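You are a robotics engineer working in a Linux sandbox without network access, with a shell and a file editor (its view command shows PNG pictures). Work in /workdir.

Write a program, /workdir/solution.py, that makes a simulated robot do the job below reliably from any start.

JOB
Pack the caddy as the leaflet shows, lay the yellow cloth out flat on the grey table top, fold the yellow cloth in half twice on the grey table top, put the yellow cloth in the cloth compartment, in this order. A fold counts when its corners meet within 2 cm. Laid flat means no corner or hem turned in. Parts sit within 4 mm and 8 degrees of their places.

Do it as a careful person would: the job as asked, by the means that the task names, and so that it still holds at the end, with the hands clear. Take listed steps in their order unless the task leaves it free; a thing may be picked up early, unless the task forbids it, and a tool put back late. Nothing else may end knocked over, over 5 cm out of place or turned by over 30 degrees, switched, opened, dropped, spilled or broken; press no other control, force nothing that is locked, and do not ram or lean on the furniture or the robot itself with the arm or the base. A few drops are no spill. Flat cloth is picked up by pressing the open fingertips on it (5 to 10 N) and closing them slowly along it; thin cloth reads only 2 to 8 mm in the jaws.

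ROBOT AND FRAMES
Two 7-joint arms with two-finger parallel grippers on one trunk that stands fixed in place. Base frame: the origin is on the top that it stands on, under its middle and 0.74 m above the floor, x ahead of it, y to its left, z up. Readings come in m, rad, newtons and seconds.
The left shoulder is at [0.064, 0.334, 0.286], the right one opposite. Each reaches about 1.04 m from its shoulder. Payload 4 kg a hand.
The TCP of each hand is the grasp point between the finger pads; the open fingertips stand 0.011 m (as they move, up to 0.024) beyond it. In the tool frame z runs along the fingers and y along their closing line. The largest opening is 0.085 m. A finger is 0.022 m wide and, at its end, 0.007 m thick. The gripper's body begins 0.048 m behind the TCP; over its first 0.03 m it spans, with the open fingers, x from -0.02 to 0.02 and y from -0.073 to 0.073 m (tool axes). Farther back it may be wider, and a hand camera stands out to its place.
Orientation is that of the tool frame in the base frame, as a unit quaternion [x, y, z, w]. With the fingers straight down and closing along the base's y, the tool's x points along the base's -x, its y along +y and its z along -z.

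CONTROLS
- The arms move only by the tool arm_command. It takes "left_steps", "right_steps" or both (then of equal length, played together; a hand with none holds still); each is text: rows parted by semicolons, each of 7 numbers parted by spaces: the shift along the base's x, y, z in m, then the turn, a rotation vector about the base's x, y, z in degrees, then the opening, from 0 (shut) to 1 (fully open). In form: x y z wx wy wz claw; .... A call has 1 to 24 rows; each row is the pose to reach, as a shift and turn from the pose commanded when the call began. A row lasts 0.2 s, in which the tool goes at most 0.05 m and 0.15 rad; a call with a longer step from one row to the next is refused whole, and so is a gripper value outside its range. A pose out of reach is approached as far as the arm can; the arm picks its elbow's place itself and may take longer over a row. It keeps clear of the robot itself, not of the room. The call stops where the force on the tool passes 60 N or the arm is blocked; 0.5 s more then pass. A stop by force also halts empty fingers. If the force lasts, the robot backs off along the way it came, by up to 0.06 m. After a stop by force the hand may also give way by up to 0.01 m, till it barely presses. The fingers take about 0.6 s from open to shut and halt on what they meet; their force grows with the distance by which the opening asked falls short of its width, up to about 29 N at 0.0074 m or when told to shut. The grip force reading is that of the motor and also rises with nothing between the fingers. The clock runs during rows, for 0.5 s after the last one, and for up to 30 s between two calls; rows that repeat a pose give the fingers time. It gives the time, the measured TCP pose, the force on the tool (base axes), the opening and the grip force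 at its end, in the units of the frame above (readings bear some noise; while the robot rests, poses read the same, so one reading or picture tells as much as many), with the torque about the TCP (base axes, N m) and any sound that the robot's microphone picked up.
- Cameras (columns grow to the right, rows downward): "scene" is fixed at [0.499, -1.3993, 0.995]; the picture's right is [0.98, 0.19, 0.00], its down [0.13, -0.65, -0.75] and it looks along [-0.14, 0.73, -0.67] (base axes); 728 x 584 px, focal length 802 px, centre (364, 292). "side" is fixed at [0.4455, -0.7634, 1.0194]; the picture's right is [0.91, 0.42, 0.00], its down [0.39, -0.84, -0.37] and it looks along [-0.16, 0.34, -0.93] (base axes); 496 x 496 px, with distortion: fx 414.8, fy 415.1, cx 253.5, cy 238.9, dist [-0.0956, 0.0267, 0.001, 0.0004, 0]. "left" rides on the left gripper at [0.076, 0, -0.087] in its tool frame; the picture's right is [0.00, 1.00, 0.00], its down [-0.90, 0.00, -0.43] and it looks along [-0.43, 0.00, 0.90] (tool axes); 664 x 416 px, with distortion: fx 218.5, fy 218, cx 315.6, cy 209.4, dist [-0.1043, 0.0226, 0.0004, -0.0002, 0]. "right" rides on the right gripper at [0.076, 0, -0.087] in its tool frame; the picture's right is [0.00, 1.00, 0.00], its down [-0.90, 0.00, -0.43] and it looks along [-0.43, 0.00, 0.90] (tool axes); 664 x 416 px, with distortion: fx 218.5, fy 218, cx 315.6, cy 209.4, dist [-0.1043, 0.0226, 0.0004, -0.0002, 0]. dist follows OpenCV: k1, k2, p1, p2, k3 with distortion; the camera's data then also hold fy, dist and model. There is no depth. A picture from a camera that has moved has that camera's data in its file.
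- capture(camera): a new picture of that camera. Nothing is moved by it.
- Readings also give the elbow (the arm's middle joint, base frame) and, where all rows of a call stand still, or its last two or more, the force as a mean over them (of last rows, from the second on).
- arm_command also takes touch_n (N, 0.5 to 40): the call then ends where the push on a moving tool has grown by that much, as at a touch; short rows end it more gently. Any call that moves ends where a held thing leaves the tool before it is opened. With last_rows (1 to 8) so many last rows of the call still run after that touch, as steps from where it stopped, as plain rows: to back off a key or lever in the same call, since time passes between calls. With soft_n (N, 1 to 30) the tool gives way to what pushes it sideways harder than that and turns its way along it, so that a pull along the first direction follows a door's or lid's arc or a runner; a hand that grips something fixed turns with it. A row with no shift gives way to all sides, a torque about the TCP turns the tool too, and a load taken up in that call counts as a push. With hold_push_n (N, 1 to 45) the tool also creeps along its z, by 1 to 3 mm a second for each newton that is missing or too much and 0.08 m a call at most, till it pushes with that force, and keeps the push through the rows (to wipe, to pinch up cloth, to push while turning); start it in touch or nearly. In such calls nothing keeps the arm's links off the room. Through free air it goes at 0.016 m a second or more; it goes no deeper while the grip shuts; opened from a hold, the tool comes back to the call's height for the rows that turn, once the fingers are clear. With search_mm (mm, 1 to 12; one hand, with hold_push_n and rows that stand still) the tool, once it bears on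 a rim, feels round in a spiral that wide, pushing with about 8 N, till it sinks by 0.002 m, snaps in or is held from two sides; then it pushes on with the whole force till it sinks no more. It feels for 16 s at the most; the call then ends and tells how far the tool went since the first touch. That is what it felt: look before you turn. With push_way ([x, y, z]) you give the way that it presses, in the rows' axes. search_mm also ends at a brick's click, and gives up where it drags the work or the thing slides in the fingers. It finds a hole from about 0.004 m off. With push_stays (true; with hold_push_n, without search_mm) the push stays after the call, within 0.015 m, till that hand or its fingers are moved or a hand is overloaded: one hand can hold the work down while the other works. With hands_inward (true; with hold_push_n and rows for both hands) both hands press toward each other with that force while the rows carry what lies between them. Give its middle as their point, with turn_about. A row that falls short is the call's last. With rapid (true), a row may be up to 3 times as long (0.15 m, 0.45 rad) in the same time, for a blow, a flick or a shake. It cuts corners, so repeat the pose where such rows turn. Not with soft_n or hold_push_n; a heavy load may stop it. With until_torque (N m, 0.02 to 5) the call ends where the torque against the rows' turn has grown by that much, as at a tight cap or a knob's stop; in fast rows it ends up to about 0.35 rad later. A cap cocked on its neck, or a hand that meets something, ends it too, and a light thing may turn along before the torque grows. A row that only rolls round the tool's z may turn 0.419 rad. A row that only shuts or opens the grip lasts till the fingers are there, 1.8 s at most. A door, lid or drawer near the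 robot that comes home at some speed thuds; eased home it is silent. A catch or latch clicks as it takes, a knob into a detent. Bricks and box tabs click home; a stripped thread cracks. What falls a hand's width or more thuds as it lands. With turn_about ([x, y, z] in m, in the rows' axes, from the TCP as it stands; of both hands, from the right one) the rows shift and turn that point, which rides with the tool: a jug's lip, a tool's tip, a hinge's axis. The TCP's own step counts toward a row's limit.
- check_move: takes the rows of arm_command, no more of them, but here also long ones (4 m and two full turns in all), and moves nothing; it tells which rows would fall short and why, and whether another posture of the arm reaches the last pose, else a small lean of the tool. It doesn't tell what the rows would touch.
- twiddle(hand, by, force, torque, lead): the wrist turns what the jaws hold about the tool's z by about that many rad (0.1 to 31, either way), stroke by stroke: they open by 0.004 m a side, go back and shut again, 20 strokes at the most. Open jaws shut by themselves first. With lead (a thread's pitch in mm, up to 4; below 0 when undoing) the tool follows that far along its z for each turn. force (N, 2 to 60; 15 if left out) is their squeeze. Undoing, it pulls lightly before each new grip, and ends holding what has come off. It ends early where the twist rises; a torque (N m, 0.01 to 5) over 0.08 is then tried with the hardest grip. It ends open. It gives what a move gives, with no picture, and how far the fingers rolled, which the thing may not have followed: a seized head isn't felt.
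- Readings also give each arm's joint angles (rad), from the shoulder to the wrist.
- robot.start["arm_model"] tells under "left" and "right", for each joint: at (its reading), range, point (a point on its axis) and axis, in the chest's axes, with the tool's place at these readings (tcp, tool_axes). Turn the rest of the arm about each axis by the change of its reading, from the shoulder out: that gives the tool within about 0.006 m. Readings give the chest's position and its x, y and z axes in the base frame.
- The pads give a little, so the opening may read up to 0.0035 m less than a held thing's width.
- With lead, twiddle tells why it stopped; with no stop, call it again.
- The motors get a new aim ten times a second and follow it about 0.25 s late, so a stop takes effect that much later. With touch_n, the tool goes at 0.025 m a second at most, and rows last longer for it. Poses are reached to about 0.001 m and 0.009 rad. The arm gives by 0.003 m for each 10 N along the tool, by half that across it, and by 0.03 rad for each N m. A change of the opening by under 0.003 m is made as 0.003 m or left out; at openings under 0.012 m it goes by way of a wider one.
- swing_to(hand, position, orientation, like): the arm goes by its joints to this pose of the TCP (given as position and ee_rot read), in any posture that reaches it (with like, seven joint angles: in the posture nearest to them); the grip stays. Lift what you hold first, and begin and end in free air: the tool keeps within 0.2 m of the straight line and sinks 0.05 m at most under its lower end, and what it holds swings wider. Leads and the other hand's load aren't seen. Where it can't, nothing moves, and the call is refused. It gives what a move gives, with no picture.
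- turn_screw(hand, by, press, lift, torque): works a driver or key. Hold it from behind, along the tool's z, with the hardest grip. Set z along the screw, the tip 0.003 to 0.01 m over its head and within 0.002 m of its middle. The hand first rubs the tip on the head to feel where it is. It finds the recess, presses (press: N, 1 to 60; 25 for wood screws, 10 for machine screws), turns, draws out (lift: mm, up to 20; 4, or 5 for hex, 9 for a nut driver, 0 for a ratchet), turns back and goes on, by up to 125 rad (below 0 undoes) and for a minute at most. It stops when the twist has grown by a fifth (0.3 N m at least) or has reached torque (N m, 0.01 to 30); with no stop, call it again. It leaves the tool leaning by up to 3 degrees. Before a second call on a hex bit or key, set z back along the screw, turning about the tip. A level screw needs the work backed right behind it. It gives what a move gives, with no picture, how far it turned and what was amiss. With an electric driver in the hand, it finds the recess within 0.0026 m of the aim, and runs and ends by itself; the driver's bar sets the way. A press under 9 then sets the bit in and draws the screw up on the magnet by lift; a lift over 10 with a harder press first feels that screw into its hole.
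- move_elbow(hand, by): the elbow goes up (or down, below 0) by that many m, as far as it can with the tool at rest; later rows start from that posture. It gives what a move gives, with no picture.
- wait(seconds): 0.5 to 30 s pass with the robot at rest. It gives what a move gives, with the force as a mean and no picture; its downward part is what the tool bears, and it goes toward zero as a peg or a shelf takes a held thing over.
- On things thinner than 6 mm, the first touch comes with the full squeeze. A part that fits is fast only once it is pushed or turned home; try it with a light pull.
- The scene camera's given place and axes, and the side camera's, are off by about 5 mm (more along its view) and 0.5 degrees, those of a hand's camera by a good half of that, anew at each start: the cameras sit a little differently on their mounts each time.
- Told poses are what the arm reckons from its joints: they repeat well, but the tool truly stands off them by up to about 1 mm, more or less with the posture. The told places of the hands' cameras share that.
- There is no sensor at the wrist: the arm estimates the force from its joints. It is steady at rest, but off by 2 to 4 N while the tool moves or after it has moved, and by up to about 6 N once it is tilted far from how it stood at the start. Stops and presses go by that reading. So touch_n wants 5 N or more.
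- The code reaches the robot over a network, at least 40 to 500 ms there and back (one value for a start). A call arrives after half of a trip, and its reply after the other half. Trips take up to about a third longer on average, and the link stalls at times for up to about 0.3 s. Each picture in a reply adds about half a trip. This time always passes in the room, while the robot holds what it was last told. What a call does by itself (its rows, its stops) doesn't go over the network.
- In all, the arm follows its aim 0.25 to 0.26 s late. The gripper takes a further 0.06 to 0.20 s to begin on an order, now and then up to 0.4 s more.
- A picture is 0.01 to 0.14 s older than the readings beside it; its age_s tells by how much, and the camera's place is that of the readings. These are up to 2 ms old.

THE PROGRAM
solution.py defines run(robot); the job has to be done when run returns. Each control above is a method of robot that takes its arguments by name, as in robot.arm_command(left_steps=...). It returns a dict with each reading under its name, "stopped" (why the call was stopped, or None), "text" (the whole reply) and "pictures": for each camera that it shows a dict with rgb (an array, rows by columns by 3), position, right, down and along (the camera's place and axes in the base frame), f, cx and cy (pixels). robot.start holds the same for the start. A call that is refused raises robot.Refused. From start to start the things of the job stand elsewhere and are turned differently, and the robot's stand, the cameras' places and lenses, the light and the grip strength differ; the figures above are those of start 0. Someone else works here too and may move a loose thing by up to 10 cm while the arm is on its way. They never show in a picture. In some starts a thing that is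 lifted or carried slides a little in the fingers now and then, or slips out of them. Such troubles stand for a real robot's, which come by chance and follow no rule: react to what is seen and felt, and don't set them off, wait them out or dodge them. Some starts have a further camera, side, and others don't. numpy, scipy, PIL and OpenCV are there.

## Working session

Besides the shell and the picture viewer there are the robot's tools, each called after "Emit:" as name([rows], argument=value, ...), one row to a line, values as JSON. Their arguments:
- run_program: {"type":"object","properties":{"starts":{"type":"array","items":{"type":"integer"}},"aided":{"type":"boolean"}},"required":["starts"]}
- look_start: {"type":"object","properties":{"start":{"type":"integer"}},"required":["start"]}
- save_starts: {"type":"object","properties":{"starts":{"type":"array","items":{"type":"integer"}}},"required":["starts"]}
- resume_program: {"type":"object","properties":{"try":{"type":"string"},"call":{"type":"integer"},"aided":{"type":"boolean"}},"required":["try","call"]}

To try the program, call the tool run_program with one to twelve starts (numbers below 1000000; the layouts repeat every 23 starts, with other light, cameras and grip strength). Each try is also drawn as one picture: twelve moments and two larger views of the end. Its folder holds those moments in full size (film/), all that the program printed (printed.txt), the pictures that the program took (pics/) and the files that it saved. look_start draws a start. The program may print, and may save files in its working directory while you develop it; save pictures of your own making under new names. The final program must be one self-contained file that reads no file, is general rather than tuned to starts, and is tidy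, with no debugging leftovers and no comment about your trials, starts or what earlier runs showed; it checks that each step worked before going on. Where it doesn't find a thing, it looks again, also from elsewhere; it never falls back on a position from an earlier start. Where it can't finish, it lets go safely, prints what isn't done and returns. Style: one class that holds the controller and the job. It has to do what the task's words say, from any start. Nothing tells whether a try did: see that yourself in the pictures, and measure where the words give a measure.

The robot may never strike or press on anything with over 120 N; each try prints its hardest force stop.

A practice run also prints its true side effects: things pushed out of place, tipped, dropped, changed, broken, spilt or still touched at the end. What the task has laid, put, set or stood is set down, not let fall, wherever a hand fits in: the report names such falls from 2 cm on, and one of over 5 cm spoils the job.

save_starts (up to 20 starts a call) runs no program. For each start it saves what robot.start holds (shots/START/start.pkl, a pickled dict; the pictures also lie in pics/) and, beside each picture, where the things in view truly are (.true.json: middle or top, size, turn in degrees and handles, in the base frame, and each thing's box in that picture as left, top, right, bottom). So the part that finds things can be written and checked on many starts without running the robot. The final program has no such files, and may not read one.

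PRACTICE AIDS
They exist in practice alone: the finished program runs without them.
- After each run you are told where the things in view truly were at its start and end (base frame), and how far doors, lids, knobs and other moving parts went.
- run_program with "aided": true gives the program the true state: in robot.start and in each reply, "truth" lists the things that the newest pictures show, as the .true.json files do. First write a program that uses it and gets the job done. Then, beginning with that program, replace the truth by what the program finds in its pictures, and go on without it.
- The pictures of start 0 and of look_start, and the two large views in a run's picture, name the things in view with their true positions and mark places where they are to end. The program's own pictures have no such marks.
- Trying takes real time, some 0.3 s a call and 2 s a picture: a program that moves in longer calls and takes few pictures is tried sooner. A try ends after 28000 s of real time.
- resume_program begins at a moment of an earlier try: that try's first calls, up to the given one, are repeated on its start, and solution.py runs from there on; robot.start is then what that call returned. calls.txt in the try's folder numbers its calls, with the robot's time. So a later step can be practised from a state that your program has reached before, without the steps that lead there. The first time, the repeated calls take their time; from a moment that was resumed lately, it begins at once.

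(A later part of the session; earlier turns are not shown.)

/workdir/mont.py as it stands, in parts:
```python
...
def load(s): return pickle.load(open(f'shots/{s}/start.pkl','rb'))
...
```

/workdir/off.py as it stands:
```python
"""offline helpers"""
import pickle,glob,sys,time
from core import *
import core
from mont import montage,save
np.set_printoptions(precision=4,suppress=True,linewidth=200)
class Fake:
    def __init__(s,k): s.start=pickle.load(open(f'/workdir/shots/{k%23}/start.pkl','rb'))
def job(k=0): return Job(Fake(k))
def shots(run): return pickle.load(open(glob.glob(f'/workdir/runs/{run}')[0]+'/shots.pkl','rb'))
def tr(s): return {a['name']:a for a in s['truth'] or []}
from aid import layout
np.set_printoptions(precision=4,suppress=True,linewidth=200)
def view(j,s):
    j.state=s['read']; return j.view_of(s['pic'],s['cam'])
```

Emit:
run_program(starts=[12,13,14,15,16,17,18,19,20,21,22,23], aided=true)

```text
start 12: the program ran to its end; ended at 1539 s after 519 calls; force stops 0; side effects: lens cloth is still touched; picture: runs/045_start12/film.png
truly, at the start (base frame, m): optics caddy middle [0.52, -0.439, 0.014], turned -47.0 degrees; air blower middle [0.649, -0.655, 0.049], turned -101.0 degrees; lens cleaner bottle middle [0.267, -0.437, 0.044], turned 1.0 degrees; swab tube middle [0.18, -0.441, 0.04], turned -17.0 degrees; lens brush middle [0.328, -0.527, 0.037], turned -32.0 degrees; magnifying loupe middle [0.197, -0.368, 0.022], turned 10.0 degrees; blue cover glass pot middle [0.237, -0.503, 0.018], turned 150.0 degrees; orange cover glass pot middle [0.448, -0.645, 0.018], turned 112.0 degrees; yellow cloth middle [0.196, -0.173, 0.018], its own corners [[0.107, -0.186, 0.001], [0.173, -0.155, 0.001], [0.326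, -0.14, 0.001], [0.212, -0.205, 0.007]], 20% lying open; grey table top top [0.354, -0.212, 0.0], turned -45.0 degrees; cloth compartment top [0.478, -0.394, 0.006], turned -47.0 degrees; leaflet middle [0.58, -0.13, 0.133], turned -45.0 degrees
truly, at the end (base frame, m): optics caddy middle [0.519, -0.438, 0.014], turned -47.0 degrees; air blower middle [0.661, -0.49, 0.062], turned -161.0 degrees; lens cleaner bottle middle [0.61, -0.437, 0.05], turned 27.0 degrees; swab tube middle [0.572, -0.47, 0.046], turned 62.0 degrees; lens brush middle [0.538, -0.502, 0.043], turned 51.0 degrees; magnifying loupe middle [0.509, -0.532, 0.028], turned -30.0 degrees; blue cover glass pot middle [0.599, -0.527, 0.024], turned 100.0 degrees; orange cover glass pot middle [0.554, -0.569, 0.024], turned 106.0 degrees; yellow cloth middle [0.33, 0.159, 0.248], its own corners [[0.312, 0.105, 0.185], [0.241, 0.154, 0.308], [0.303, 0.178, 0.145], [0.368, 0.148, 0.102]], 17% lying open; grey table top top [0.354, -0.212, 0.0], turned -45.0 degrees; cloth compartment top [0.477, -0.392, 0.006], turned -47.0 degrees
packed 228s []|0:19A|1:30a|2:47A|3:77A!|4:33A|5:63A|6:75A|7:79A|8:76A|9:85A|10:90g23s|11:33|12:34|13:34|14:34|15:34|16:34|17:34|18:34|19:34|20:34|21:34|22:34|23:34|24:34|25:34|26:34|27:34|28:34|29:34|30:34|31:34|32:34|33:33|34:34|35:34|36:34|37:34|38:35|39:34|40:34|41:34|42:34|43:34|44:34|45:34|46:34|47:34|48:34|49:34|50:34|51:34|52:34|53:34|54:34|55:34|56:35|57:34|58:34|59:34|60:34|61:34|62:34|63:34|64:34|65:34|66:33|67:34|68:34|69:34Traceback (most recent call last):
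  File "/workdir/aid.py", line 40, in main
    try: job(d)
         ~~~^^^
  File "solution.py", line 26, in job
    print(f"packed {d.state['time']:.0f}s",list(d.fallen),end=''); o=d.flatten(); gaps(d,'flat'); d.folding=True
                                                                     ~~~~~~~~~^^
  File "/workdir/core.py", line 1753, in flatten
    raise Unfinished("the cloth could not be laid flat")
core.Unfinished: the cloth could not be laid flat

start 13: the program ran to its end; ended at 493 s after 246 calls; force stops 0; side effects: none; picture: runs/045_start13/film.png
truly, at the start (base frame, m): optics caddy middle [0.505, -0.438, 0.014], turned -50.0 degrees; air blower middle [0.58, -0.691, 0.049], turned 110.0 degrees; lens cleaner bottle middle [0.262, -0.354, 0.044], turned 55.0 degrees; swab tube middle [0.517, -0.723, 0.04], turned -164.0 degrees; lens brush middle [0.392, -0.668, 0.037], turned -77.0 degrees; magnifying loupe middle [0.156, -0.416, 0.022], turned -71.0 degrees; blue cover glass pot middle [0.325, -0.488, 0.018], turned 129.0 degrees; orange cover glass pot middle [0.405, -0.595, 0.018], turned -96.0 degrees; yellow cloth middle [0.14, -0.243, 0.016], its own corners [[0.083, -0.2, 0.001], [0.145, -0.255, 0.002], [0.269, -0.294, 0.001], [0.124, -0.297, 0.001]], 21% lying open; grey table top top [0.354, -0.212, 0.0], turned -45.0 degrees; cloth compartment top [0.466, -0.391, 0.006], turned -50.0 degrees; leaflet middle [0.653, -0.217, 0.133], turned -47.0 degrees
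truly, at the end (base frame, m): optics caddy middle [0.504, -0.438, 0.014], turned -50.0 degrees; air blower middle [0.626, -0.49, 0.055], turned 63.0 degrees; lens cleaner bottle middle [0.594, -0.442, 0.05], turned 85.0 degrees; swab tube middle [0.556, -0.474, 0.046], turned -144.0 degrees; lens brush middle [0.52, -0.504, 0.043], turned 3.0 degrees; magnifying loupe middle [0.488, -0.531, 0.028], turned -60.0 degrees; blue cover glass pot middle [0.58, -0.532, 0.024], turned 110.0 degrees; orange cover glass pot middle [0.531, -0.572, 0.024], turned -96.0 degrees; yellow cloth middle [0.46, -0.404, 0.015], its own corners [[0.397, -0.374, 0.007], [0.421, -0.434, 0.008], [0.367, -0.398, 0.007], [0.373, -0.405, 0.007]], 23% lying open; grey table top top [0.354, -0.212, 0.0], turned -45.0 degrees; cloth compartment top [0.464, -0.391, 0.006], turned -50.0 degrees; leaflet middle [0.653, -0.217, 0.133], turned -47.0 degrees
packed 217s []|0:20a|1:30A|2:80A|3:97g8s|4:97g6
flat [201] [[94, -175, 1], [-175, -91, 1], [-93, 179, 1], [175, 88, 1]] 0.98 |5:50
f1 [216] [[9, -143, 7], [3, -135, 2], [-6, 145, 2], [-5, 134, 1]] 0.5 [141. 285. 142. 291.]|6:26
f2 w0.045 [232] [[-3, 4, 1], [14, -7, 4], [-5, -1, 2], [-6, 5, 1]] 0.26 [146. 141. 150. 147.]|7:23
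stow1 m0.041 [246] [[-21, -21, 7], [-12, 43, 8], [17, -15, 7], [15, -6, 7]] 0.23 [ 0.005 -0.008]

start 14: the program ran to its end; ended at 867 s after 384 calls; force stops 0; side effects: none; picture: runs/045_start14/film.png
truly, at the start (base frame, m): optics caddy middle [0.485, -0.4, 0.014], turned -44.0 degrees; air blower middle [0.571, -0.626, 0.049], turned -153.0 degrees; lens cleaner bottle middle [0.343, -0.595, 0.044], turned -175.0 degrees; swab tube middle [0.519, -0.694, 0.04], turned 105.0 degrees; lens brush middle [0.416, -0.567, 0.037], turned -106.0 degrees; magnifying loupe middle [0.265, -0.398, 0.022], turned 43.0 degrees; blue cover glass pot middle [0.552, -0.766, 0.018], turned 135.0 degrees; orange cover glass pot middle [0.322, -0.508, 0.018], turned -165.0 degrees; yellow cloth middle [0.192, -0.175, 0.017], its own corners [[0.122, -0.129, 0.001], [0.193, -0.181, 0.001], [0.316, -0.208, 0.001], [0.193, -0.228, 0.001]], 21% lying open; grey table top top [0.354, -0.212, 0.0], turned -45.0 degrees; cloth compartment top [0.44, -0.357, 0.006], turned -44.0 degrees; leaflet middle [0.558, -0.142, 0.133], turned -40.0 degrees
truly, at the end (base frame, m): optics caddy middle [0.483, -0.401, 0.014], turned -44.0 degrees; air blower middle [0.611, -0.439, 0.055], turned -143.0 degrees; lens cleaner bottle middle [0.572, -0.393, 0.05], turned -175.0 degrees; swab tube middle [0.537, -0.43, 0.046], turned 105.0 degrees; lens brush middle [0.506, -0.464, 0.043], turned -66.0 degrees; magnifying loupe middle [0.478, -0.496, 0.028], turned -8.0 degrees; blue cover glass pot middle [0.569, -0.485, 0.024], turned 85.0 degrees; orange cover glass pot middle [0.526, -0.529, 0.024], turned -171.0 degrees; yellow cloth middle [0.467,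 -0.361, 0.019], its own corners [[0.381, -0.358, 0.007], [0.496, -0.418, 0.016], [0.354, -0.371, 0.009], [0.386, -0.375, 0.007]], 22% lying open; grey table top top [0.354, -0.212, 0.0], turned -45.0 degrees; cloth compartment top [0.438, -0.358, 0.006], turned -44.0 degrees; leaflet middle [0.558, -0.142, 0.133], turned -40.0 degrees
packed 225s []|0:20a|1:30A|2:52A|3:51A|4:94g12s|5:94g11s|6:95g11A|7:95g18s|8:95g18s|9:96g18F|10:81A|11:96g14s|12:97g11s|13:97g11A|14:98g9s|15:97g9
flat [338] [[95, -172, 4], [-165, -98, 10], [-100, 175, 5], [170, 94, 1]] 0.98 |16:49
f1 [355] [[10, -144, 2], [3, -135, 10], [-8, 144, 2], [-5, 135, 1]] 0.49 [135. 282. 147. 288.]|17:26
f2 w0.075 [370] [[-18, 9, 1], [13, 8, 1], [2, -11, 6], [4, -6, 3]] 0.26 [156. 142. 142. 146.]|18:22
stow2 m0.024 [384] [[-31, -9, 7], [78, 61, 16], [-33, -39, 9], [-14, -13, 7]] 0.22 [0.02  0.007]

start 15: the program ran to its end; ended at 1160 s after 476 calls; force stops 0; side effects: none; picture: runs/045_start15/film.png
truly, at the start (base frame, m): optics caddy middle [0.517, -0.444, 0.014], turned -45.0 degrees; air blower middle [0.416, -0.566, 0.049], turned 168.0 degrees; lens cleaner bottle middle [0.306, -0.334, 0.044], turned 116.0 degrees; swab tube middle [0.61, -0.705, 0.04], turned -43.0 degrees; lens brush middle [0.169, -0.359, 0.037], turned -110.0 degrees; magnifying loupe middle [0.304, -0.582, 0.022], turned -10.0 degrees; blue cover glass pot middle [0.326, -0.469, 0.018], turned 83.0 degrees; orange cover glass pot middle [0.466, -0.688, 0.018], turned 113.0 degrees; yellow cloth middle [0.19, -0.188, 0.021], its own corners [[0.112, -0.167, 0.001], [0.188, -0.192, 0.001], [0.319, -0.215, 0.001], [0.167, -0.176, 0.052]], 18% lying open; grey table top top [0.354, -0.212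, 0.0], turned -45.0 degrees; cloth compartment top [0.474, -0.4, 0.006], turned -45.0 degrees; leaflet middle [0.59, -0.16, 0.133], turned -52.0 degrees
truly, at the end (base frame, m): optics caddy middle [0.521, -0.444, 0.014], turned -45.0 degrees; air blower middle [0.649, -0.483, 0.055], turned 69.0 degrees; lens cleaner bottle middle [0.612, -0.439, 0.05], turned 133.0 degrees; swab tube middle [0.576, -0.475, 0.046], turned -44.0 degrees; lens brush middle [0.542, -0.508, 0.043], turned -34.0 degrees; magnifying loupe middle [0.515, -0.539, 0.028], turned -92.0 degrees; blue cover glass pot middle [0.605, -0.531, 0.024], turned 82.0 degrees; orange cover glass pot middle [0.561, -0.575, 0.024], turned 118.0 degrees; yellow cloth middle [0.497, -0.409, 0.02], its own corners [[0.405, -0.419, 0.007], [0.451, -0.396, 0.011], [0.453, -0.421, 0.007], [0.465, -0.452, 0.007]], 19% lying open; grey table top top [0.354, -0.212, 0.0], turned -45.0 degrees; cloth compartment top [0.477, -0.4, 0.006], turned -45.0 degrees; leaflet middle [0.59, -0.16, 0.133], turned -52.0 degrees
packed 271s []|0:18a|1:25a|2:30A|3:35A!|4:43a|5:36A|6:48A|7:73A|8:95g27s|9:95g27s|10:95g27F|11:80A|12:91g25s|13:92g18s|14:91g18s|15:92g19s|16:92g18s|17:93g17s|18:93g17A|19:98g7s|20:98g7
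flat [432] [[101, -169, 1], [-168, -101, 11], [-102, 169, 1], [167, 101, 1]] 0.98 |21:50
f1 [446] [[-18, 143, 1], [13, 114, 1], [15, -121, 14], [-9, -137, 1]] 0.49 [143. 287. 144. 286.]|22:27
f2 w0.06 [461] [[-2, -7, 8], [6, 24, 2], [-10, -3, 1], [6, -14, 7]] 0.27 [149. 157. 143. 146.]|23:19
stow3 m0.048 [476] [[-17, 35, 7], [26, 7, 11], [6, -8, 7], [-15, -34, 7]] 0.19 [0.015 0.005]

start 16: the program ran to its end; ended at 612 s after 300 calls; force stops 0; side effects: none; picture: runs/045_start16/film.png
truly, at the start (base frame, m): optics caddy middle [0.473, -0.422, 0.014], turned -40.0 degrees; air blower middle [0.556, -0.707, 0.049], turned -114.0 degrees; lens cleaner bottle middle [0.323, -0.546, 0.044], turned -150.0 degrees; swab tube middle [0.326, -0.626, 0.04], turned -104.0 degrees; lens brush middle [0.303, -0.306, 0.037], turned -50.0 degrees; magnifying loupe middle [0.297, -0.483, 0.022], turned -22.0 degrees; blue cover glass pot middle [0.187, -0.437, 0.018], turned 162.0 degrees; orange cover glass pot middle [0.424, -0.64, 0.018], turned 62.0 degrees; yellow cloth middle [0.126, -0.145, 0.02], its own corners [[0.044, -0.106, 0.001], [0.129, -0.143, 0.001], [0.257, -0.172, 0.001], [0.095, -0.225, 0.001]], 23% lying open; grey table top top [0.354, -0.212, 0.0], turned -45.0 degrees; cloth compartment top [0.425, -0.382, 0.006], turned -40.0 degrees; leaflet middle [0.638, -0.209, 0.133], turned -44.0 degrees
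truly, at the end (base frame, m): optics caddy middle [0.473, -0.422, 0.014], turned -40.0 degrees; air blower middle [0.603, -0.451, 0.055], turned -175.0 degrees; lens cleaner bottle middle [0.563, -0.408, 0.05], turned -160.0 degrees; swab tube middle [0.53, -0.449, 0.046], turned -125.0 degrees; lens brush middle [0.5, -0.483, 0.043], turned 30.0 degrees; magnifying loupe middle [0.474, -0.518, 0.028], turned -142.0 degrees; blue cover glass pot middle [0.564, -0.501, 0.024], turned -138.0 degrees; orange cover glass pot middle [0.523, -0.548, 0.024], turned 62.0 degrees; yellow cloth middle [0.421, -0.387, 0.018], its own corners [[0.429, -0.279, 0.015], [0.386, -0.318, 0.007], [0.338, -0.367, 0.007], [0.405, -0.38, 0.007]], 25% lying open; grey table top top [0.354, -0.212, 0.0], turned -45.0 degrees; cloth compartment top [0.426, -0.382, 0.006], turned -40.0 degrees; leaflet middle [0.638, -0.209, 0.133], turned -44.0 degrees
packed 206s []|0:24a|1:45A|2:49A|3:48a|4:32A|5:44A|6:96g9s|7:96g9
flat [250] [[176, 99, 7], [-100, 167, 5], [-170, -98, 12], [93, -167, 1]] 0.96 |8:51
f1 [264] [[-10, -147, 6], [-9, -136, 1], [13, 147, 1], [6, 136, 4]] 0.5 [143. 301. 146. 278.]|9:32
f2 w0.045 [286] [[-3, 55, 5], [-29, -13, 1], [-15, -112, 16], [47, 69, 3]] 0.32 [196. 171. 183. 163.]|10:27
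stow0 m0.039 [300] [[-63, -30, 15], [-6, -17, 7], [60, 1, 7], [9, 46, 7]] 0.25 [-0.001  0.003]

start 17: the program ran to its end; ended at 757 s after 340 calls; force stops 0; side effects: none; picture: runs/045_start17/film.png
truly, at the start (base frame, m): optics caddy middle [0.545, -0.496, 0.014], turned 137.0 degrees; air blower middle [0.521, -0.694, 0.049], turned 102.0 degrees; lens cleaner bottle middle [0.247, -0.345, 0.044], turned -49.0 degrees; swab tube middle [0.13, -0.422, 0.04], turned 17.0 degrees; lens brush middle [0.308, -0.537, 0.037], turned 128.0 degrees; magnifying loupe middle [0.375, -0.282, 0.022], turned 116.0 degrees; blue cover glass pot middle [0.258, -0.431, 0.018], turned -108.0 degrees; orange cover glass pot middle [0.432, -0.642, 0.018], turned -20.0 degrees; yellow cloth middle [0.131, -0.12, 0.021], its own corners [[0.035, -0.149, 0.001], [0.096, -0.113, 0.001], [0.261, -0.09, 0.001], [0.154, -0.15, 0.018]], 19% lying open; grey table top top [0.318, -0.177, 0.0], turned -45.0 degrees; cloth compartment top [0.59, -0.538, 0.006], turned 137.0 degrees; leaflet middle [0.585, -0.176, 0.133], turned -55.0 degrees
truly, at the end (base frame, m): optics caddy middle [0.544, -0.496, 0.014], turned 137.0 degrees; air blower middle [0.521, -0.694, 0.049], turned 102.0 degrees; lens cleaner bottle middle [0.312, -0.272, 0.017], turned -65.0 degrees; swab tube middle [0.489, -0.468, 0.046], turned -60.0 degrees; lens brush middle [0.522, -0.433, 0.043], turned -153.0 degrees; magnifying loupe middle [0.547, -0.4, 0.028], turned 36.0 degrees; blue cover glass pot middle [0.458, -0.412, 0.024], turned -168.0 degrees; orange cover glass pot middle [0.501, -0.366, 0.024], turned -19.0 degrees; yellow cloth middle [0.591, -0.558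, 0.017], its own corners [[0.508, -0.521, 0.013], [0.595, -0.615, 0.007], [0.52, -0.531, 0.007], [0.512, -0.518, 0.014]], 22% lying open; grey table top top [0.318, -0.177, 0.0], turned -45.0 degrees; cloth compartment top [0.589, -0.538, 0.006], turned 137.0 degrees
the arm was stopped with the lens cleaner bottle in its fingers
packed 165s []|0:19a|1:38A|2:44A|3:33a|4:34a|5:42A|6:41A|7:71A|8:96g9s|9:96g10s|10:96g10A|11:97g7s|12:97g4
flat [297] [[105, -170, 7], [168, 102, 3], [-105, 170, 7], [-170, -101, 1]] 0.97 |13:50
f1 [311] [[-9, 141, 8], [8, -137, 8], [8, -143, 1], [-7, 139, 3]] 0.5 [143. 287. 143. 284.]|14:27
f2 w0.075 [326] [[-2, 7, 6], [11, -14, 1], [-8, -2, 9], [-1, 9, 5]] 0.27 [165. 154. 140. 144.]|15:22
stow1 m0.051 [340] [[9, 35, 13], [-29, -87, 7], [6, 20, 7], [14, 33, 14]] 0.22 [-0.016  0.005]

start 18: the program ran to its end; ended at 729 s after 311 calls; force stops 0; side effects: none; picture: runs/045_start18/film.png
truly, at the start (base frame, m): optics caddy middle [0.475, -0.41, 0.014], turned -45.0 degrees; air blower middle [0.241, -0.459, 0.049], turned 56.0 degrees; lens cleaner bottle middle [0.324, -0.511, 0.044], turned -21.0 degrees; swab tube middle [0.64, -0.636, 0.04], turned 81.0 degrees; lens brush middle [0.479, -0.721, 0.037], turned 159.0 degrees; magnifying loupe middle [0.313, -0.595, 0.022], turned -94.0 degrees; blue cover glass pot middle [0.413, -0.57, 0.018], turned 85.0 degrees; orange cover glass pot middle [0.544, -0.747, 0.018], turned 138.0 degrees; yellow cloth middle [0.185, -0.227, 0.017], its own corners [[0.1, -0.208, 0.001], [0.162, -0.25, 0.001], [0.322, -0.246, 0.001], [0.185, -0.284, 0.001]], 21% lying open; grey table top top [0.354, -0.212, 0.0], turned -45.0 degrees; cloth compartment top [0.431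, -0.366, 0.006], turned -45.0 degrees; leaflet middle [0.593, -0.142, 0.133], turned -49.0 degrees
truly, at the end (base frame, m): optics caddy middle [0.474, -0.41, 0.014], turned -45.0 degrees; air blower middle [0.601, -0.45, 0.055], turned 106.0 degrees; lens cleaner bottle middle [0.564, -0.405, 0.05], turned 19.0 degrees; swab tube middle [0.528, -0.44, 0.046], turned 81.0 degrees; lens brush middle [0.494, -0.474, 0.043], turned 69.0 degrees; magnifying loupe middle [0.467, -0.504, 0.028], turned 169.0 degrees; blue cover glass pot middle [0.557, -0.496, 0.024], turned 85.0 degrees; orange cover glass pot middle [0.514, -0.54, 0.024], turned 137.0 degrees; yellow cloth middle [0.433, -0.381, 0.021], its own corners [[0.474, -0.358, 0.008], [0.415, -0.289, 0.02], [0.413, -0.287, 0.007], [0.438, -0.31, 0.007]], 20% lying open; grey table top top [0.354, -0.212, 0.0], turned -45.0 degrees; cloth compartment top [0.431, -0.366, 0.006], turned -45.0 degrees; leaflet middle [0.593, -0.142, 0.133], turned -49.0 degrees
packed 222s []|0:21a|1:29A|2:52A|3:89g47s|4:95g29s|5:94g33s|6:95g33F|7:80A|8:98g30s|9:98g9
flat [265] [[86, -179, 6], [174, 94, 1], [-94, 170, 6], [-166, -84, 19]] 0.97 |10:51
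f1 [280] [[-17, 152, 4], [-19, -133, 1], [11, -126, 1], [25, 107, 3]] 0.5 [146. 284. 145. 284.]|11:25
f2 w0.06 [297] [[4, 10, 6], [-13, 1, 22], [-7, 0, 13], [16, -11, 14]] 0.24 [142. 138. 152. 142.]|12:20
stow2 m0.026 [311] [[6, 61, 8], [-1, -30, 20], [-1, -33, 7], [-3, 1, 7]] 0.2 [ 0.008 -0.009]

start 19: the program ran to its end; ended at 715 s after 300 calls; force stops 0; side effects: none; picture: runs/045_start19/film.png
truly, at the start (base frame, m): optics caddy middle [0.508, -0.435, 0.014], turned 135.0 degrees; air blower middle [0.619, -0.712, 0.049], turned -50.0 degrees; lens cleaner bottle middle [0.326, -0.475, 0.044], turned 166.0 degrees; swab tube middle [0.395, -0.641, 0.04], turned -159.0 degrees; lens brush middle [0.51, -0.76, 0.037], turned -161.0 degrees; magnifying loupe middle [0.241, -0.362, 0.022], turned -89.0 degrees; blue cover glass pot middle [0.358, -0.543, 0.018], turned 175.0 degrees; orange cover glass pot middle [0.224, -0.466, 0.018], turned 56.0 degrees; yellow cloth middle [0.108, -0.178, 0.018], its own corners [[0.027, -0.143, 0.001], [0.1, -0.183, 0.001], [0.237, -0.195, 0.001], [0.096, -0.242, 0.001]], 22% lying open; grey table top top [0.354, -0.212, 0.0], turned -45.0 degrees; cloth compartment top [0.552, -0.478, 0.006], turned 135.0 degrees; leaflet middle [0.623, -0.173, 0.133], turned -40.0 degrees
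truly, at the end (base frame, m): optics caddy middle [0.505, -0.43, 0.014], turned 133.0 degrees; air blower middle [0.38, -0.384, 0.055], turned -121.0 degrees; lens cleaner bottle middle [0.414, -0.432, 0.05], turned 165.0 degrees; swab tube middle [0.452, -0.396, 0.046], turned -162.0 degrees; lens brush middle [0.488, -0.365, 0.043], turned -83.0 degrees; magnifying loupe middle [0.516, -0.336, 0.028], turned -122.0 degrees; blue cover glass pot middle [0.425, -0.339, 0.024], turned 122.0 degrees; orange cover glass pot middle [0.471, -0.298, 0.024], turned 54.0 degrees; yellow cloth middle [0.543, -0.478, 0.018], its own corners [[0.631, -0.491, 0.018], [0.637, -0.49, 0.016], [0.629, -0.483, 0.03], [0.575, -0.481, 0.007]], 23% lying open; grey table top top [0.354, -0.212, 0.0], turned -45.0 degrees; cloth compartment top [0.547, -0.475, 0.006], turned 133.0 degrees; leaflet middle [0.623, -0.173, 0.133], turned -40.0 degrees
packed 318s []|0:22a|1:25a|2:38A|3:51A|4:70A|5:97g11s|6:97g7s|7:97g7
flat [254] [[106, -170, 1], [163, 104, 9], [-102, 169, 5], [-168, -103, 1]] 0.97 |8:50
f1 [269] [[-3, -142, 1], [3, 138, 1], [5, 140, 9], [-5, -135, 1]] 0.5 [143. 288. 144. 284.]|9:26
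f2 w0.045 [286] [[-12, -4, 1], [-14, 10, 1], [-6, 8, 10], [32, -15, 2]] 0.26 [145. 137. 153. 146.]|10:24
stow3 m0.048 [300] [[-9, 11, 18], [-15, 13, 16], [-11, 3, 30], [35, -26, 7]] 0.23 [0.    0.009]

start 20: the program ran to its end; ended at 791 s after 329 calls; force stops 0; side effects: none; picture: runs/045_start20/film.png
truly, at the start (base frame, m): optics caddy middle [0.524, -0.461, 0.014], turned -42.0 degrees; air blower middle [0.427, -0.61, 0.049], turned -36.0 degrees; lens cleaner bottle middle [0.203, -0.363, 0.044], turned 55.0 degrees; swab tube middle [0.489, -0.645, 0.04], turned -47.0 degrees; lens brush middle [0.382, -0.686, 0.037], turned -134.0 degrees; magnifying loupe middle [0.275, -0.532, 0.022], turned -59.0 degrees; blue cover glass pot middle [0.342, -0.326, 0.018], turned -162.0 degrees; orange cover glass pot middle [0.517, -0.712, 0.018], turned -148.0 degrees; yellow cloth middle [0.136, -0.133, 0.015], its own corners [[0.052, -0.116, 0.001], [0.128, -0.157, 0.001], [0.271, -0.132, 0.001], [0.133, -0.204, 0.001]], 24% lying open; grey table top top [0.354, -0.212, 0.0], turned -45.0 degrees; cloth compartment top [0.478, -0.419, 0.006], turned -42.0 degrees; leaflet middle [0.659, -0.206, 0.133], turned -45.0 degrees
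truly, at the end (base frame, m): optics caddy middle [0.524, -0.46, 0.014], turned -43.0 degrees; air blower middle [0.308, -0.335, 0.049], turned -172.0 degrees; lens cleaner bottle middle [0.615, -0.451, 0.05], turned 175.0 degrees; swab tube middle [0.58, -0.49, 0.046], turned -132.0 degrees; lens brush middle [0.548, -0.523, 0.043], turned -174.0 degrees; magnifying loupe middle [0.521, -0.554, 0.028], turned 12.0 degrees; blue cover glass pot middle [0.61, -0.545, 0.024], turned 148.0 degrees; orange cover glass pot middle [0.568, -0.589, 0.024], turned 171.0 degrees; yellow cloth middle [0.472, -0.413, 0.015], its own corners [[0.563, -0.409, 0.007], [0.539, -0.435, 0.007], [0.548, -0.419, 0.04], [0.526, -0.408, 0.007]], 24% lying open; grey table top top [0.354, -0.212, 0.0], turned -45.0 degrees; cloth compartment top [0.479, -0.418, 0.006], turned -43.0 degrees; leaflet middle [0.659, -0.206, 0.133], turned -45.0 degrees
packed 293s []|0:24a|1:56A|2:82A|3:94g26s|4:94g35s|5:95g25s|6:95g24F|7:76A|8:95g23s|9:96g17s|10:96g8
flat [283] [[137, -136, 5], [137, 133, 18], [-140, 140, 5], [-134, -138, 1]] 0.96 |11:50
f1 [298] [[-8, -131, 3], [23, 119, 3], [-8, 146, 4], [-7, -134, 5]] 0.5 [141. 288. 147. 280.]|12:25
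f2 w0.075 [313] [[-3, -5, 10], [-7, 25, 1], [-4, 0, 27], [14, -20, 4]] 0.25 [149. 126. 167. 139.]|13:26
stow0 m0.027 [329] [[-21, 2, 7], [13, 12, 7], [-3, 3, 40], [11, -17, 7]] 0.24 [0.006 0.01 ]

start 21: the program ran to its end; ended at 685 s after 330 calls; force stops 0; side effects: none; picture: runs/045_start21/film.png
truly, at the start (base frame, m): optics caddy middle [0.461, -0.388, 0.014], turned -41.0 degrees; air blower middle [0.326, -0.512, 0.049], turned 56.0 degrees; lens cleaner bottle middle [0.365, -0.588, 0.044], turned -81.0 degrees; swab tube middle [0.429, -0.685, 0.04], turned -166.0 degrees; lens brush middle [0.544, -0.581, 0.037], turned 54.0 degrees; magnifying loupe middle [0.123, -0.389, 0.022], turned -26.0 degrees; blue cover glass pot middle [0.262, -0.472, 0.018], turned -24.0 degrees; orange cover glass pot middle [0.208, -0.372, 0.018], turned -21.0 degrees; yellow cloth middle [0.12, -0.198, 0.017], its own corners [[0.031, -0.179, 0.001], [0.105, -0.221, 0.001], [0.258, -0.199, 0.001], [0.097, -0.261, 0.003]], 22% lying open; grey table top top [0.354, -0.212, 0.0], turned -45.0 degrees; cloth compartment top [0.414, -0.348, 0.006], turned -41.0 degrees; leaflet middle [0.667, -0.247, 0.133], turned -43.0 degrees
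truly, at the end (base frame, m): optics caddy middle [0.461, -0.388, 0.014], turned -41.0 degrees; air blower middle [0.324, -0.514, 0.049], turned 53.0 degrees; lens cleaner bottle middle [0.46, -0.583, 0.017], turned 149.0 degrees; swab tube middle [0.519, -0.414, 0.046], turned -154.0 degrees; lens brush middle [0.487, -0.449, 0.043], turned -15.0 degrees; magnifying loupe middle [0.461, -0.482, 0.028], turned -5.0 degrees; blue cover glass pot middle [0.551, -0.468, 0.024], turned 25.0 degrees; orange cover glass pot middle [0.511, -0.514, 0.024], turned 59.0 degrees; yellow cloth middle [0.424, -0.364, 0.018], its own corners [[0.373, -0.319, 0.007], [0.492, -0.35, 0.013], [0.417, -0.263, 0.007], [0.364, -0.322, 0.007]], 23% lying open; grey table top top [0.354, -0.212, 0.0], turned -45.0 degrees; cloth compartment top [0.414, -0.347, 0.006], turned -41.0 degrees; leaflet middle [0.692, -0.291, 0.133], turned -34.0 degrees
the arm was stopped with the lens cleaner bottle in its fingers
packed 202s []|0:22a|1:27A|2:29A|3:49A|4:90g45s|5:92g43s|6:94g40s|7:94g39F|8:79A|9:95g14s|10:96g10s|11:97g9
flat [285] [[-134, -152, 4], [145, -125, 1], [136, 148, 1], [-148, 130, 1]] 0.97 |12:50
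f1 [299] [[-3, 137, 1], [-1, 130, 5], [-19, -151, 1], [23, -117, 2]] 0.5 [141. 291. 146. 284.]|13:30
f2 w0.06 [316] [[-3, -29, 1], [17, 17, 1], [13, 41, 1], [-27, -29, 1]] 0.3 [150. 195. 186. 145.]|14:24
stow1 m0.041 [330] [[36, -14, 7], [-51, 72, 13], [-30, -41, 7], [45, -16, 7]] 0.23 [ 0.013 -0.006]

start 22: the program ran to its end; ended at 731 s after 361 calls; force stops 0; side effects: none; picture: runs/045_start22/film.png
truly, at the start (base frame, m): optics caddy middle [0.485, -0.423, 0.014], turned -50.0 degrees; air blower middle [0.462, -0.747, 0.049], turned -54.0 degrees; lens cleaner bottle middle [0.213, -0.484, 0.044], turned -137.0 degrees; swab tube middle [0.421, -0.59, 0.04], turned 118.0 degrees; lens brush middle [0.419, -0.663, 0.037], turned 25.0 degrees; magnifying loupe middle [0.377, -0.549, 0.022], turned 76.0 degrees; blue cover glass pot middle [0.279, -0.55, 0.018], turned 154.0 degrees; orange cover glass pot middle [0.588, -0.658, 0.018], turned 29.0 degrees; yellow cloth middle [0.165, -0.224, 0.019], its own corners [[0.093, -0.184, 0.001], [0.147, -0.245, 0.001], [0.288, -0.268, 0.001], [0.171, -0.265, 0.01]], 19% lying open; grey table top top [0.354, -0.212, 0.0], turned -45.0 degrees; cloth compartment top [0.445, -0.375, 0.006], turned -50.0 degrees; leaflet middle [0.565, -0.102, 0.133], turned -45.0 degrees
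truly, at the end (base frame, m): optics caddy middle [0.483, -0.425, 0.014], turned -51.0 degrees; air blower middle [0.606, -0.478, 0.055], turned 65.0 degrees; lens cleaner bottle middle [0.571, -0.433, 0.05], turned 26.0 degrees; swab tube middle [0.534, -0.462, 0.046], turned 128.0 degrees; lens brush middle [0.499, -0.491, 0.043], turned -15.0 degrees; magnifying loupe middle [0.466, -0.518, 0.028], turned 54.0 degrees; blue cover glass pot middle [0.558, -0.52, 0.024], turned -155.0 degrees; orange cover glass pot middle [0.51, -0.559, 0.024], turned 28.0 degrees; yellow cloth middle [0.448, -0.381, 0.017], its own corners [[0.361, -0.398, 0.008], [0.354, -0.374, 0.009], [0.36, -0.39, 0.007], [0.381, -0.413, 0.007]], 23% lying open; grey table top top [0.354, -0.212, 0.0], turned -45.0 degrees; cloth compartment top [0.444, -0.377, 0.006], turned -51.0 degrees; leaflet middle [0.565, -0.102, 0.133], turned -45.0 degrees
packed 357s []|0:19A|1:25a|2:38A|3:42A|4:94g10s|5:95g8s|6:96g7
flat [316] [[-145, -133, 1], [-134, 147, 1], [144, 133, 1], [134, -147, 1]] 0.96 |7:48
f1 [331] [[0, 144, 1], [7, 139, 1], [-1, -141, 2], [-6, -142, 3]] 0.48 [285. 142. 281. 136.]|8:25
f2 w0.045 [346] [[-7, 4, 2], [-7, 7, 1], [-3, -3, 1], [17, -8, 3]] 0.25 [142. 140. 146. 141.]|9:23
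stow2 m0.026 [361] [[-2, -5, 8], [-15, 16, 9], [-5, 3, 7], [21, -14, 7]] 0.23 [ 0.004 -0.001]

start 23: the program ran to its end; ended at 814 s after 394 calls; force stops 0; side effects: none; picture: runs/045_start23/film.png
truly, at the start (base frame, m): optics caddy middle [0.496, -0.417, 0.014], turned -46.0 degrees; air blower middle [0.439, -0.588, 0.049], turned -85.0 degrees; lens cleaner bottle middle [0.28, -0.409, 0.044], turned 97.0 degrees; swab tube middle [0.488, -0.771, 0.04], turned 165.0 degrees; lens brush middle [0.209, -0.511, 0.037], turned -151.0 degrees; magnifying loupe middle [0.202, -0.382, 0.022], turned -99.0 degrees; blue cover glass pot middle [0.564, -0.718, 0.018], turned -150.0 degrees; orange cover glass pot middle [0.505, -0.662, 0.018], turned 15.0 degrees; yellow cloth middle [0.158, -0.142, 0.018], its own corners [[0.085, -0.124, 0.001], [0.147, -0.155, 0.001], [0.286, -0.155, 0.001], [0.166, -0.186, 0.015]], 20% lying open; grey table top top [0.354, -0.212, 0.0], turned -45.0 degrees; cloth compartment top [0.453, -0.373, 0.006], turned -46.0 degrees; leaflet middle [0.647, -0.229, 0.133], turned -47.0 degrees
truly, at the end (base frame, m): optics caddy middle [0.493, -0.423, 0.014], turned -46.0 degrees; air blower middle [0.618, -0.466, 0.055], turned -14.0 degrees; lens cleaner bottle middle [0.582, -0.42, 0.05], turned 107.0 degrees; swab tube middle [0.545, -0.455, 0.046], turned 165.0 degrees; lens brush middle [0.512, -0.488, 0.043], turned 151.0 degrees; magnifying loupe middle [0.483, -0.517, 0.028], turned 32.0 degrees; blue cover glass pot middle [0.574, -0.51, 0.024], turned -161.0 degrees; orange cover glass pot middle [0.529, -0.553, 0.024], turned -16.0 degrees; yellow cloth middle [0.449, -0.385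, 0.017], its own corners [[0.454, -0.33, 0.007], [0.452, -0.292, 0.007], [0.411, -0.308, 0.007], [0.426, -0.364, 0.012]], 22% lying open; grey table top top [0.354, -0.212, 0.0], turned -45.0 degrees; cloth compartment top [0.45, -0.378, 0.006], turned -46.0 degrees; leaflet middle [0.652, -0.228, 0.133], turned -48.0 degrees
packed 263s ['magnifying loupe']|0:20a|1:53A|2:64A|3:97g21s|4:97g17s|5:97g17A|6:93g17s|7:93g17s|8:94g16s|9:95g17s|10:95g17F|11:83A|12:98g8s|13:98g8s|14:98g5
flat [351] [[93, -176, 2], [171, 90, 1], [-89, 178, 2], [-175, -93, 9]] 0.98 |15:51
f1 [365] [[-16, 147, 2], [-6, -130, 1], [2, -138, 1], [19, 121, 2]] 0.51 [143. 289. 147. 291.]|16:27
f2 w0.075 [380] [[15, 29, 1], [0, 25, 1], [-27, -16, 1], [12, -37, 14]] 0.27 [147. 175. 152. 141.]|17:22
stow3 m0.048 [394] [[-13, 15, 7], [-30, -19, 7], [14, -26, 7], [29, 30, 12]] 0.22 [ 0.001 -0.001]
```

```bash
cd /workdir && cat > fv.py <<'E'
"""fv.py run cols size first last [starts]: the last outlines of each start"""
import sys,subprocess,glob,pickle
run,cols,size,a,b=sys.argv[1:6]; args=[]
for r in sorted(glob.glob(f'runs/{run}_start*')):
    k=r[14:]
    if len(sys.argv)>6 and k not in sys.argv[6].split(','): continue
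    S=pickle.load(open(r+'/shots.pkl','rb')); ix=[i for i,s in enumerate(S) if 'outline' in s][int(a):int(b) or None]
    args.append(f"{run}/{k}:#({'|'.join(map(str,ix))})$")
subprocess.run(['python3','sv.py',cols,size,*args])
E
python3 fv.py 045 8 225 -4 0 13,14,15,16,17,18,19,20,21,22,23
```

```text
(no output)
```

View /workdir/v/a.png

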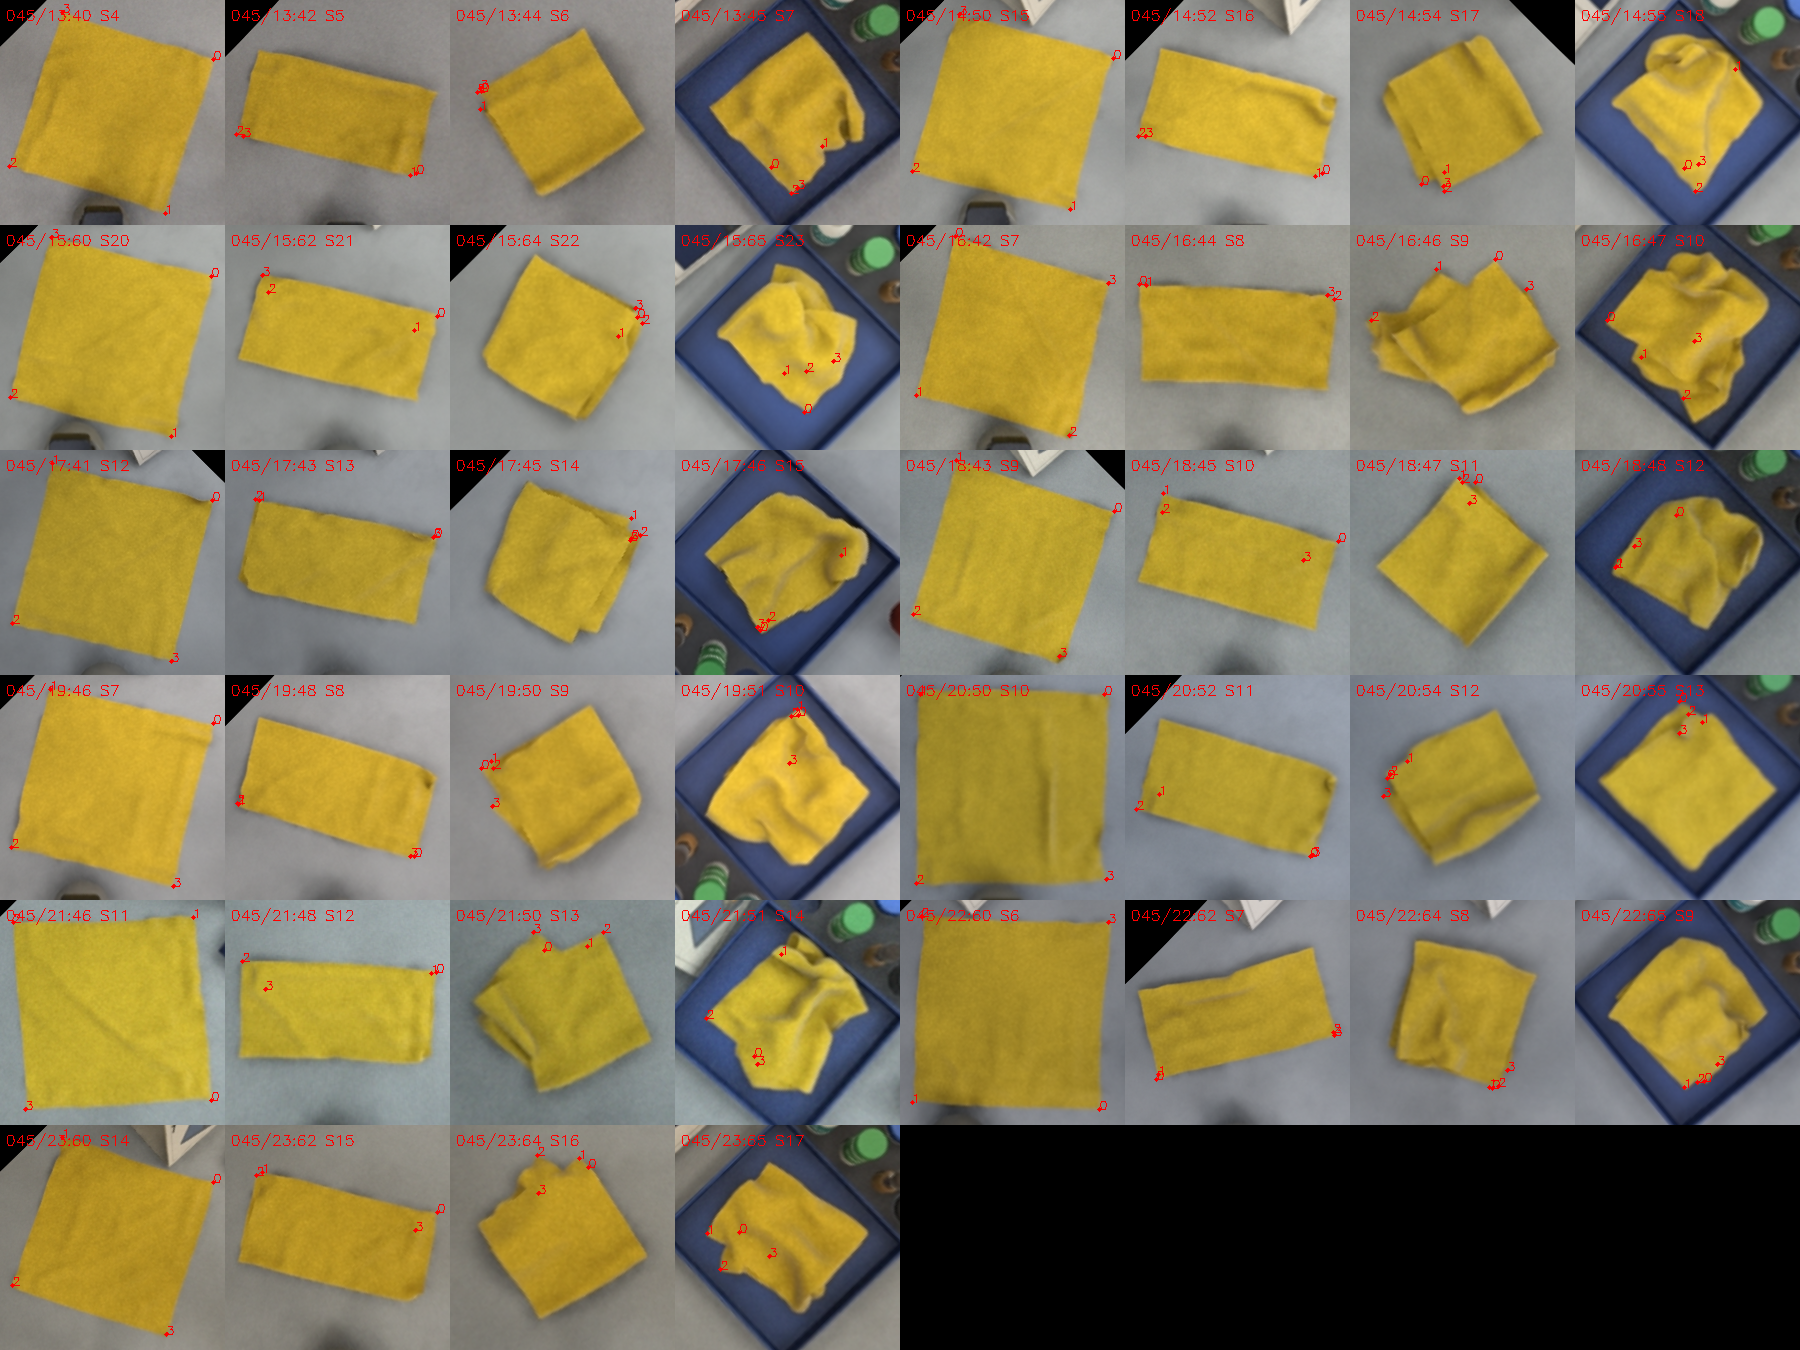

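```bash
cd /workdir && for k in 16 21 23 13; do echo "== $k"; grep -n "hang" runs/045_start$k/log.txt | tail -1 | cut -d: -f1 > /tmp/n; n=$(cat /tmp/n); sed -n "$((n-8)),$((n+4))p" runs/045_start$k/log.txt | sed 's/q=.*ev=[-0-9.]*//; s/rt=[0-9]* //' | cut -c1-150; done
```

```text
== 16
[267]  t=539 l n=2 p=[0.1567, 0.004, 0.0239] F=[-3.8, 2.6, 3.7] w=0.046 g=0.8  
[267]  t=539 r n=2 p=[0.2829, -0.0009, 0.025] F=[-2.0, -3.4, 6.7] w=0.046 g=0.8  
[268]  t=543 l n=11 p=[0.157, 0.003, 0.0265] F=[-2.6, -0.8, 7.5] w=0.0097 g=20.3  
[268]  t=543 r n=11 p=[0.2815, -0.0007, 0.0272] F=[-2.3, -5.2, 11.4] w=0.0055 g=13.5  
[269]  t=544 l n=2 p=[0.1568, 0.0042, 0.0275] F=[-2.8, 1.4, 1.1] w=0.0088 g=18.6  
[269]  t=544 r n=2 p=[0.2809, -0.0012, 0.0275] F=[-2.1, -4.0, 3.0] w=0.0029 g=6.7  
[270]  t=549 l n=19 p=[0.2522, 0.0721, 0.237] F=[-4.1, -0.1, 0.5] w=0.0097 g=19.8  
[270]  t=549 r n=19 p=[0.318, -0.0393, 0.2369] F=[-2.4, -2.4, 0.0] w=0.0024 g=6.5  
[271] cap 45 scene hang ([[0.34, -0.025, 0.088], [0.287, 0.024, 0.045], [0.253, 0.099, 0.042], [0.296, -0.061, 0.112]], 0.15)
[272]  t=551 l n=4 p=[0.3375, 0.1211, 0.237] F=[-2.4, 0.2, 0.6] w=0.0097 g=19.7  
[272]  t=551 r n=4 p=[0.4038, 0.0112, 0.2391] F=[-2.1, -1.5, -0.3] w=0.0024 g=6.1  
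[273]  t=556 l n=16 p=[0.166, 0.0222, 0.0291] F=[-1.2, 2.0, 6.4] w=0.0097 g=19.7  
[273]  t=556 r n=16 p=[0.2336, -0.0878, 0.0286] F=[-2.0, -1.9, -0.6] w=0.002 g=6.2  
== 21
[303]  t=618 l n=2 p=[0.1609, 0.0028, 0.0206] F=[-1.0, 0.3, 7.9] w=0.0605 g=1.5  
[303]  t=618 r n=2 p=[0.2848, -0.0003, 0.023] F=[1.5, 0.7, 3.4] w=0.06 g=0.6  
[304]  t=622 l n=15 p=[0.1613, 0.0022, 0.0258] F=[1.2, -1.2, 8.9] w=0.0023 g=19.9  
[304]  t=622 r n=15 p=[0.2816, 0.0001, 0.0273] F=[0.0, -1.2, 8.6] w=0.0076 g=18.7  
[305]  t=623 l n=2 p=[0.161, 0.0031, 0.0268] F=[2.1, -1.5, 0.8] w=0.0023 g=20.4  
[305]  t=623 r n=2 p=[0.2813, 0.0, 0.0278] F=[-0.5, -0.8, 2.4] w=0.0069 g=16.6  
[306]  t=630 l n=21 p=[0.23, 0.0855, 0.2276] F=[1.2, -2.0, -0.5] w=0.0023 g=20.1  
[306]  t=630 r n=21 p=[0.2954, -0.0233, 0.2292] F=[0.4, 1.4, 0.8] w=0.0069 g=15.5  
[307] cap 49 scene hang ([[0.251, 0.017, 0.048], [0.277, -0.008, 0.084], [0.303, -0.027, 0.095], [0.252, 0.021, 0.072]], 0.1)
[308]  t=632 l n=4 p=[0.3131, 0.1341, 0.2275] F=[0.3, -1.3, -0.4] w=0.0023 g=19.8  
[308]  t=632 r n=4 p=[0.3774, 0.0243, 0.2291] F=[-0.1, 1.6, -2.1] w=0.0069 g=16.0  
[309]  t=636 l n=16 p=[0.1497, 0.0386, 0.0276] F=[1.5, -1.8, 5.0] w=0.0023 g=19.5  
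[309]  t=636 r n=16 p=[0.2145, -0.0705, 0.0294] F=[-0.2, 0.3, -0.6] w=0.0069 g=15.8  
== 23
[368]  t=751 l n=2 p=[0.16, 0.0203, 0.0169] F=[-1.1, 0.8, 6.2] w=0.0756 g=2.4  
[368]  t=751 r n=2 p=[0.2804, -0.0048, 0.0183] F=[2.8, -1.6, 6.9] w=0.0764 g=3.8  
[369]  t=757 l n=19 p=[0.1602, 0.0195, 0.0265] F=[-1.5, 0.1, 9.0] w=0.0024 g=45.1  
[369]  t=757 r n=19 p=[0.2791, -0.0027, 0.0278] F=[-1.3, 1.5, 10.1] w=0.0092 g=44.9  
[370]  t=758 l n=2 p=[0.1606, 0.0207, 0.0265] F=[-0.9, -0.7, -0.3] w=0.0024 g=44.6  
[370]  t=758 r n=2 p=[0.2784, -0.0046, 0.0282] F=[-1.1, 0.4, 2.4] w=0.0092 g=44.5  
[371]  t=762 l n=17 p=[0.2453, 0.0669, 0.2236] F=[0.9, -2.9, -0.1] w=0.0024 g=44.5  
[371]  t=762 r n=17 p=[0.3118, -0.0426, 0.2212] F=[-1.2, 1.0, -1.4] w=0.0088 g=44.7  
[372] cap 63 scene hang ([[0.292, -0.052, 0.09], [0.316, -0.043, 0.094], [0.294, -0.011, 0.062], [0.289, 0.008, 0.092]], 0.09)
[373]  t=763 l n=4 p=[0.3243, 0.1129, 0.2221] F=[1.0, -2.9, -1.5] w=0.0024 g=44.6  
[373]  t=763 r n=4 p=[0.3911, 0.0027, 0.2239] F=[-0.4, 1.8, -1.7] w=0.0084 g=44.6  
[374]  t=767 l n=15 p=[0.1663, 0.0215, 0.0292] F=[1.7, -2.4, -0.2] w=0.0024 g=45.0  
[374]  t=767 r n=15 p=[0.2345, -0.0885, 0.0294] F=[-0.7, 2.9, -1.6] w=0.0084 g=44.8  
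== 13
[219]  t=432 l n=2 p=[0.1612, 0.0135, 0.0246] F=[-0.8, -0.3, 8.6] w=0.044 g=1.6  
[219]  t=432 r n=2 p=[0.282, -0.0121, 0.0252] F=[1.4, -0.7, 4.1] w=0.0456 g=0.5  
[220]  t=436 l n=11 p=[0.1607, 0.0124, 0.027] F=[-0.4, -2.1, 7.7] w=0.0028 g=42.2  
[220]  t=436 r n=11 p=[0.2811, -0.0108, 0.0272] F=[1.6, -0.8, 7.7] w=0.002 g=41.8  
[221]  t=437 l n=2 p=[0.1616, 0.0146, 0.0279] F=[-1.1, -0.7, -0.8] w=0.0028 g=42.0  
[221]  t=437 r n=2 p=[0.2801, -0.011, 0.0275] F=[1.4, -1.2, 1.9] w=0.002 g=42.1  
[222]  t=442 l n=19 p=[0.2515, 0.07, 0.2365] F=[0.1, -2.1, 0.1] w=0.0028 g=41.6  
[222]  t=442 r n=19 p=[0.3175, -0.0387, 0.238] F=[-0.6, -0.3, 0.7] w=0.002 g=41.8  
[223] cap 43 scene hang ([[0.23, 0.069, 0.087], [0.238, 0.086, 0.1], [0.26, 0.082, 0.086], [0.261, 0.077, 0.082]], 0.08)
[224]  t=444 l n=4 p=[0.3373, 0.1199, 0.2365] F=[-1.5, -0.5, 0.2] w=0.0028 g=41.4  
[224]  t=444 r n=4 p=[0.4025, 0.0119, 0.2374] F=[-1.0, 0.3, 1.6] w=0.002 g=42.0  
[225]  t=448 l n=16 p=[0.1667, 0.0205, 0.0286] F=[0.2, -0.3, 1.2] w=0.0028 g=42.2  
[225]  t=448 r n=16 p=[0.233, -0.0873, 0.0297] F=[1.8, -0.1, 2.8] w=0.002 g=41.9  
```

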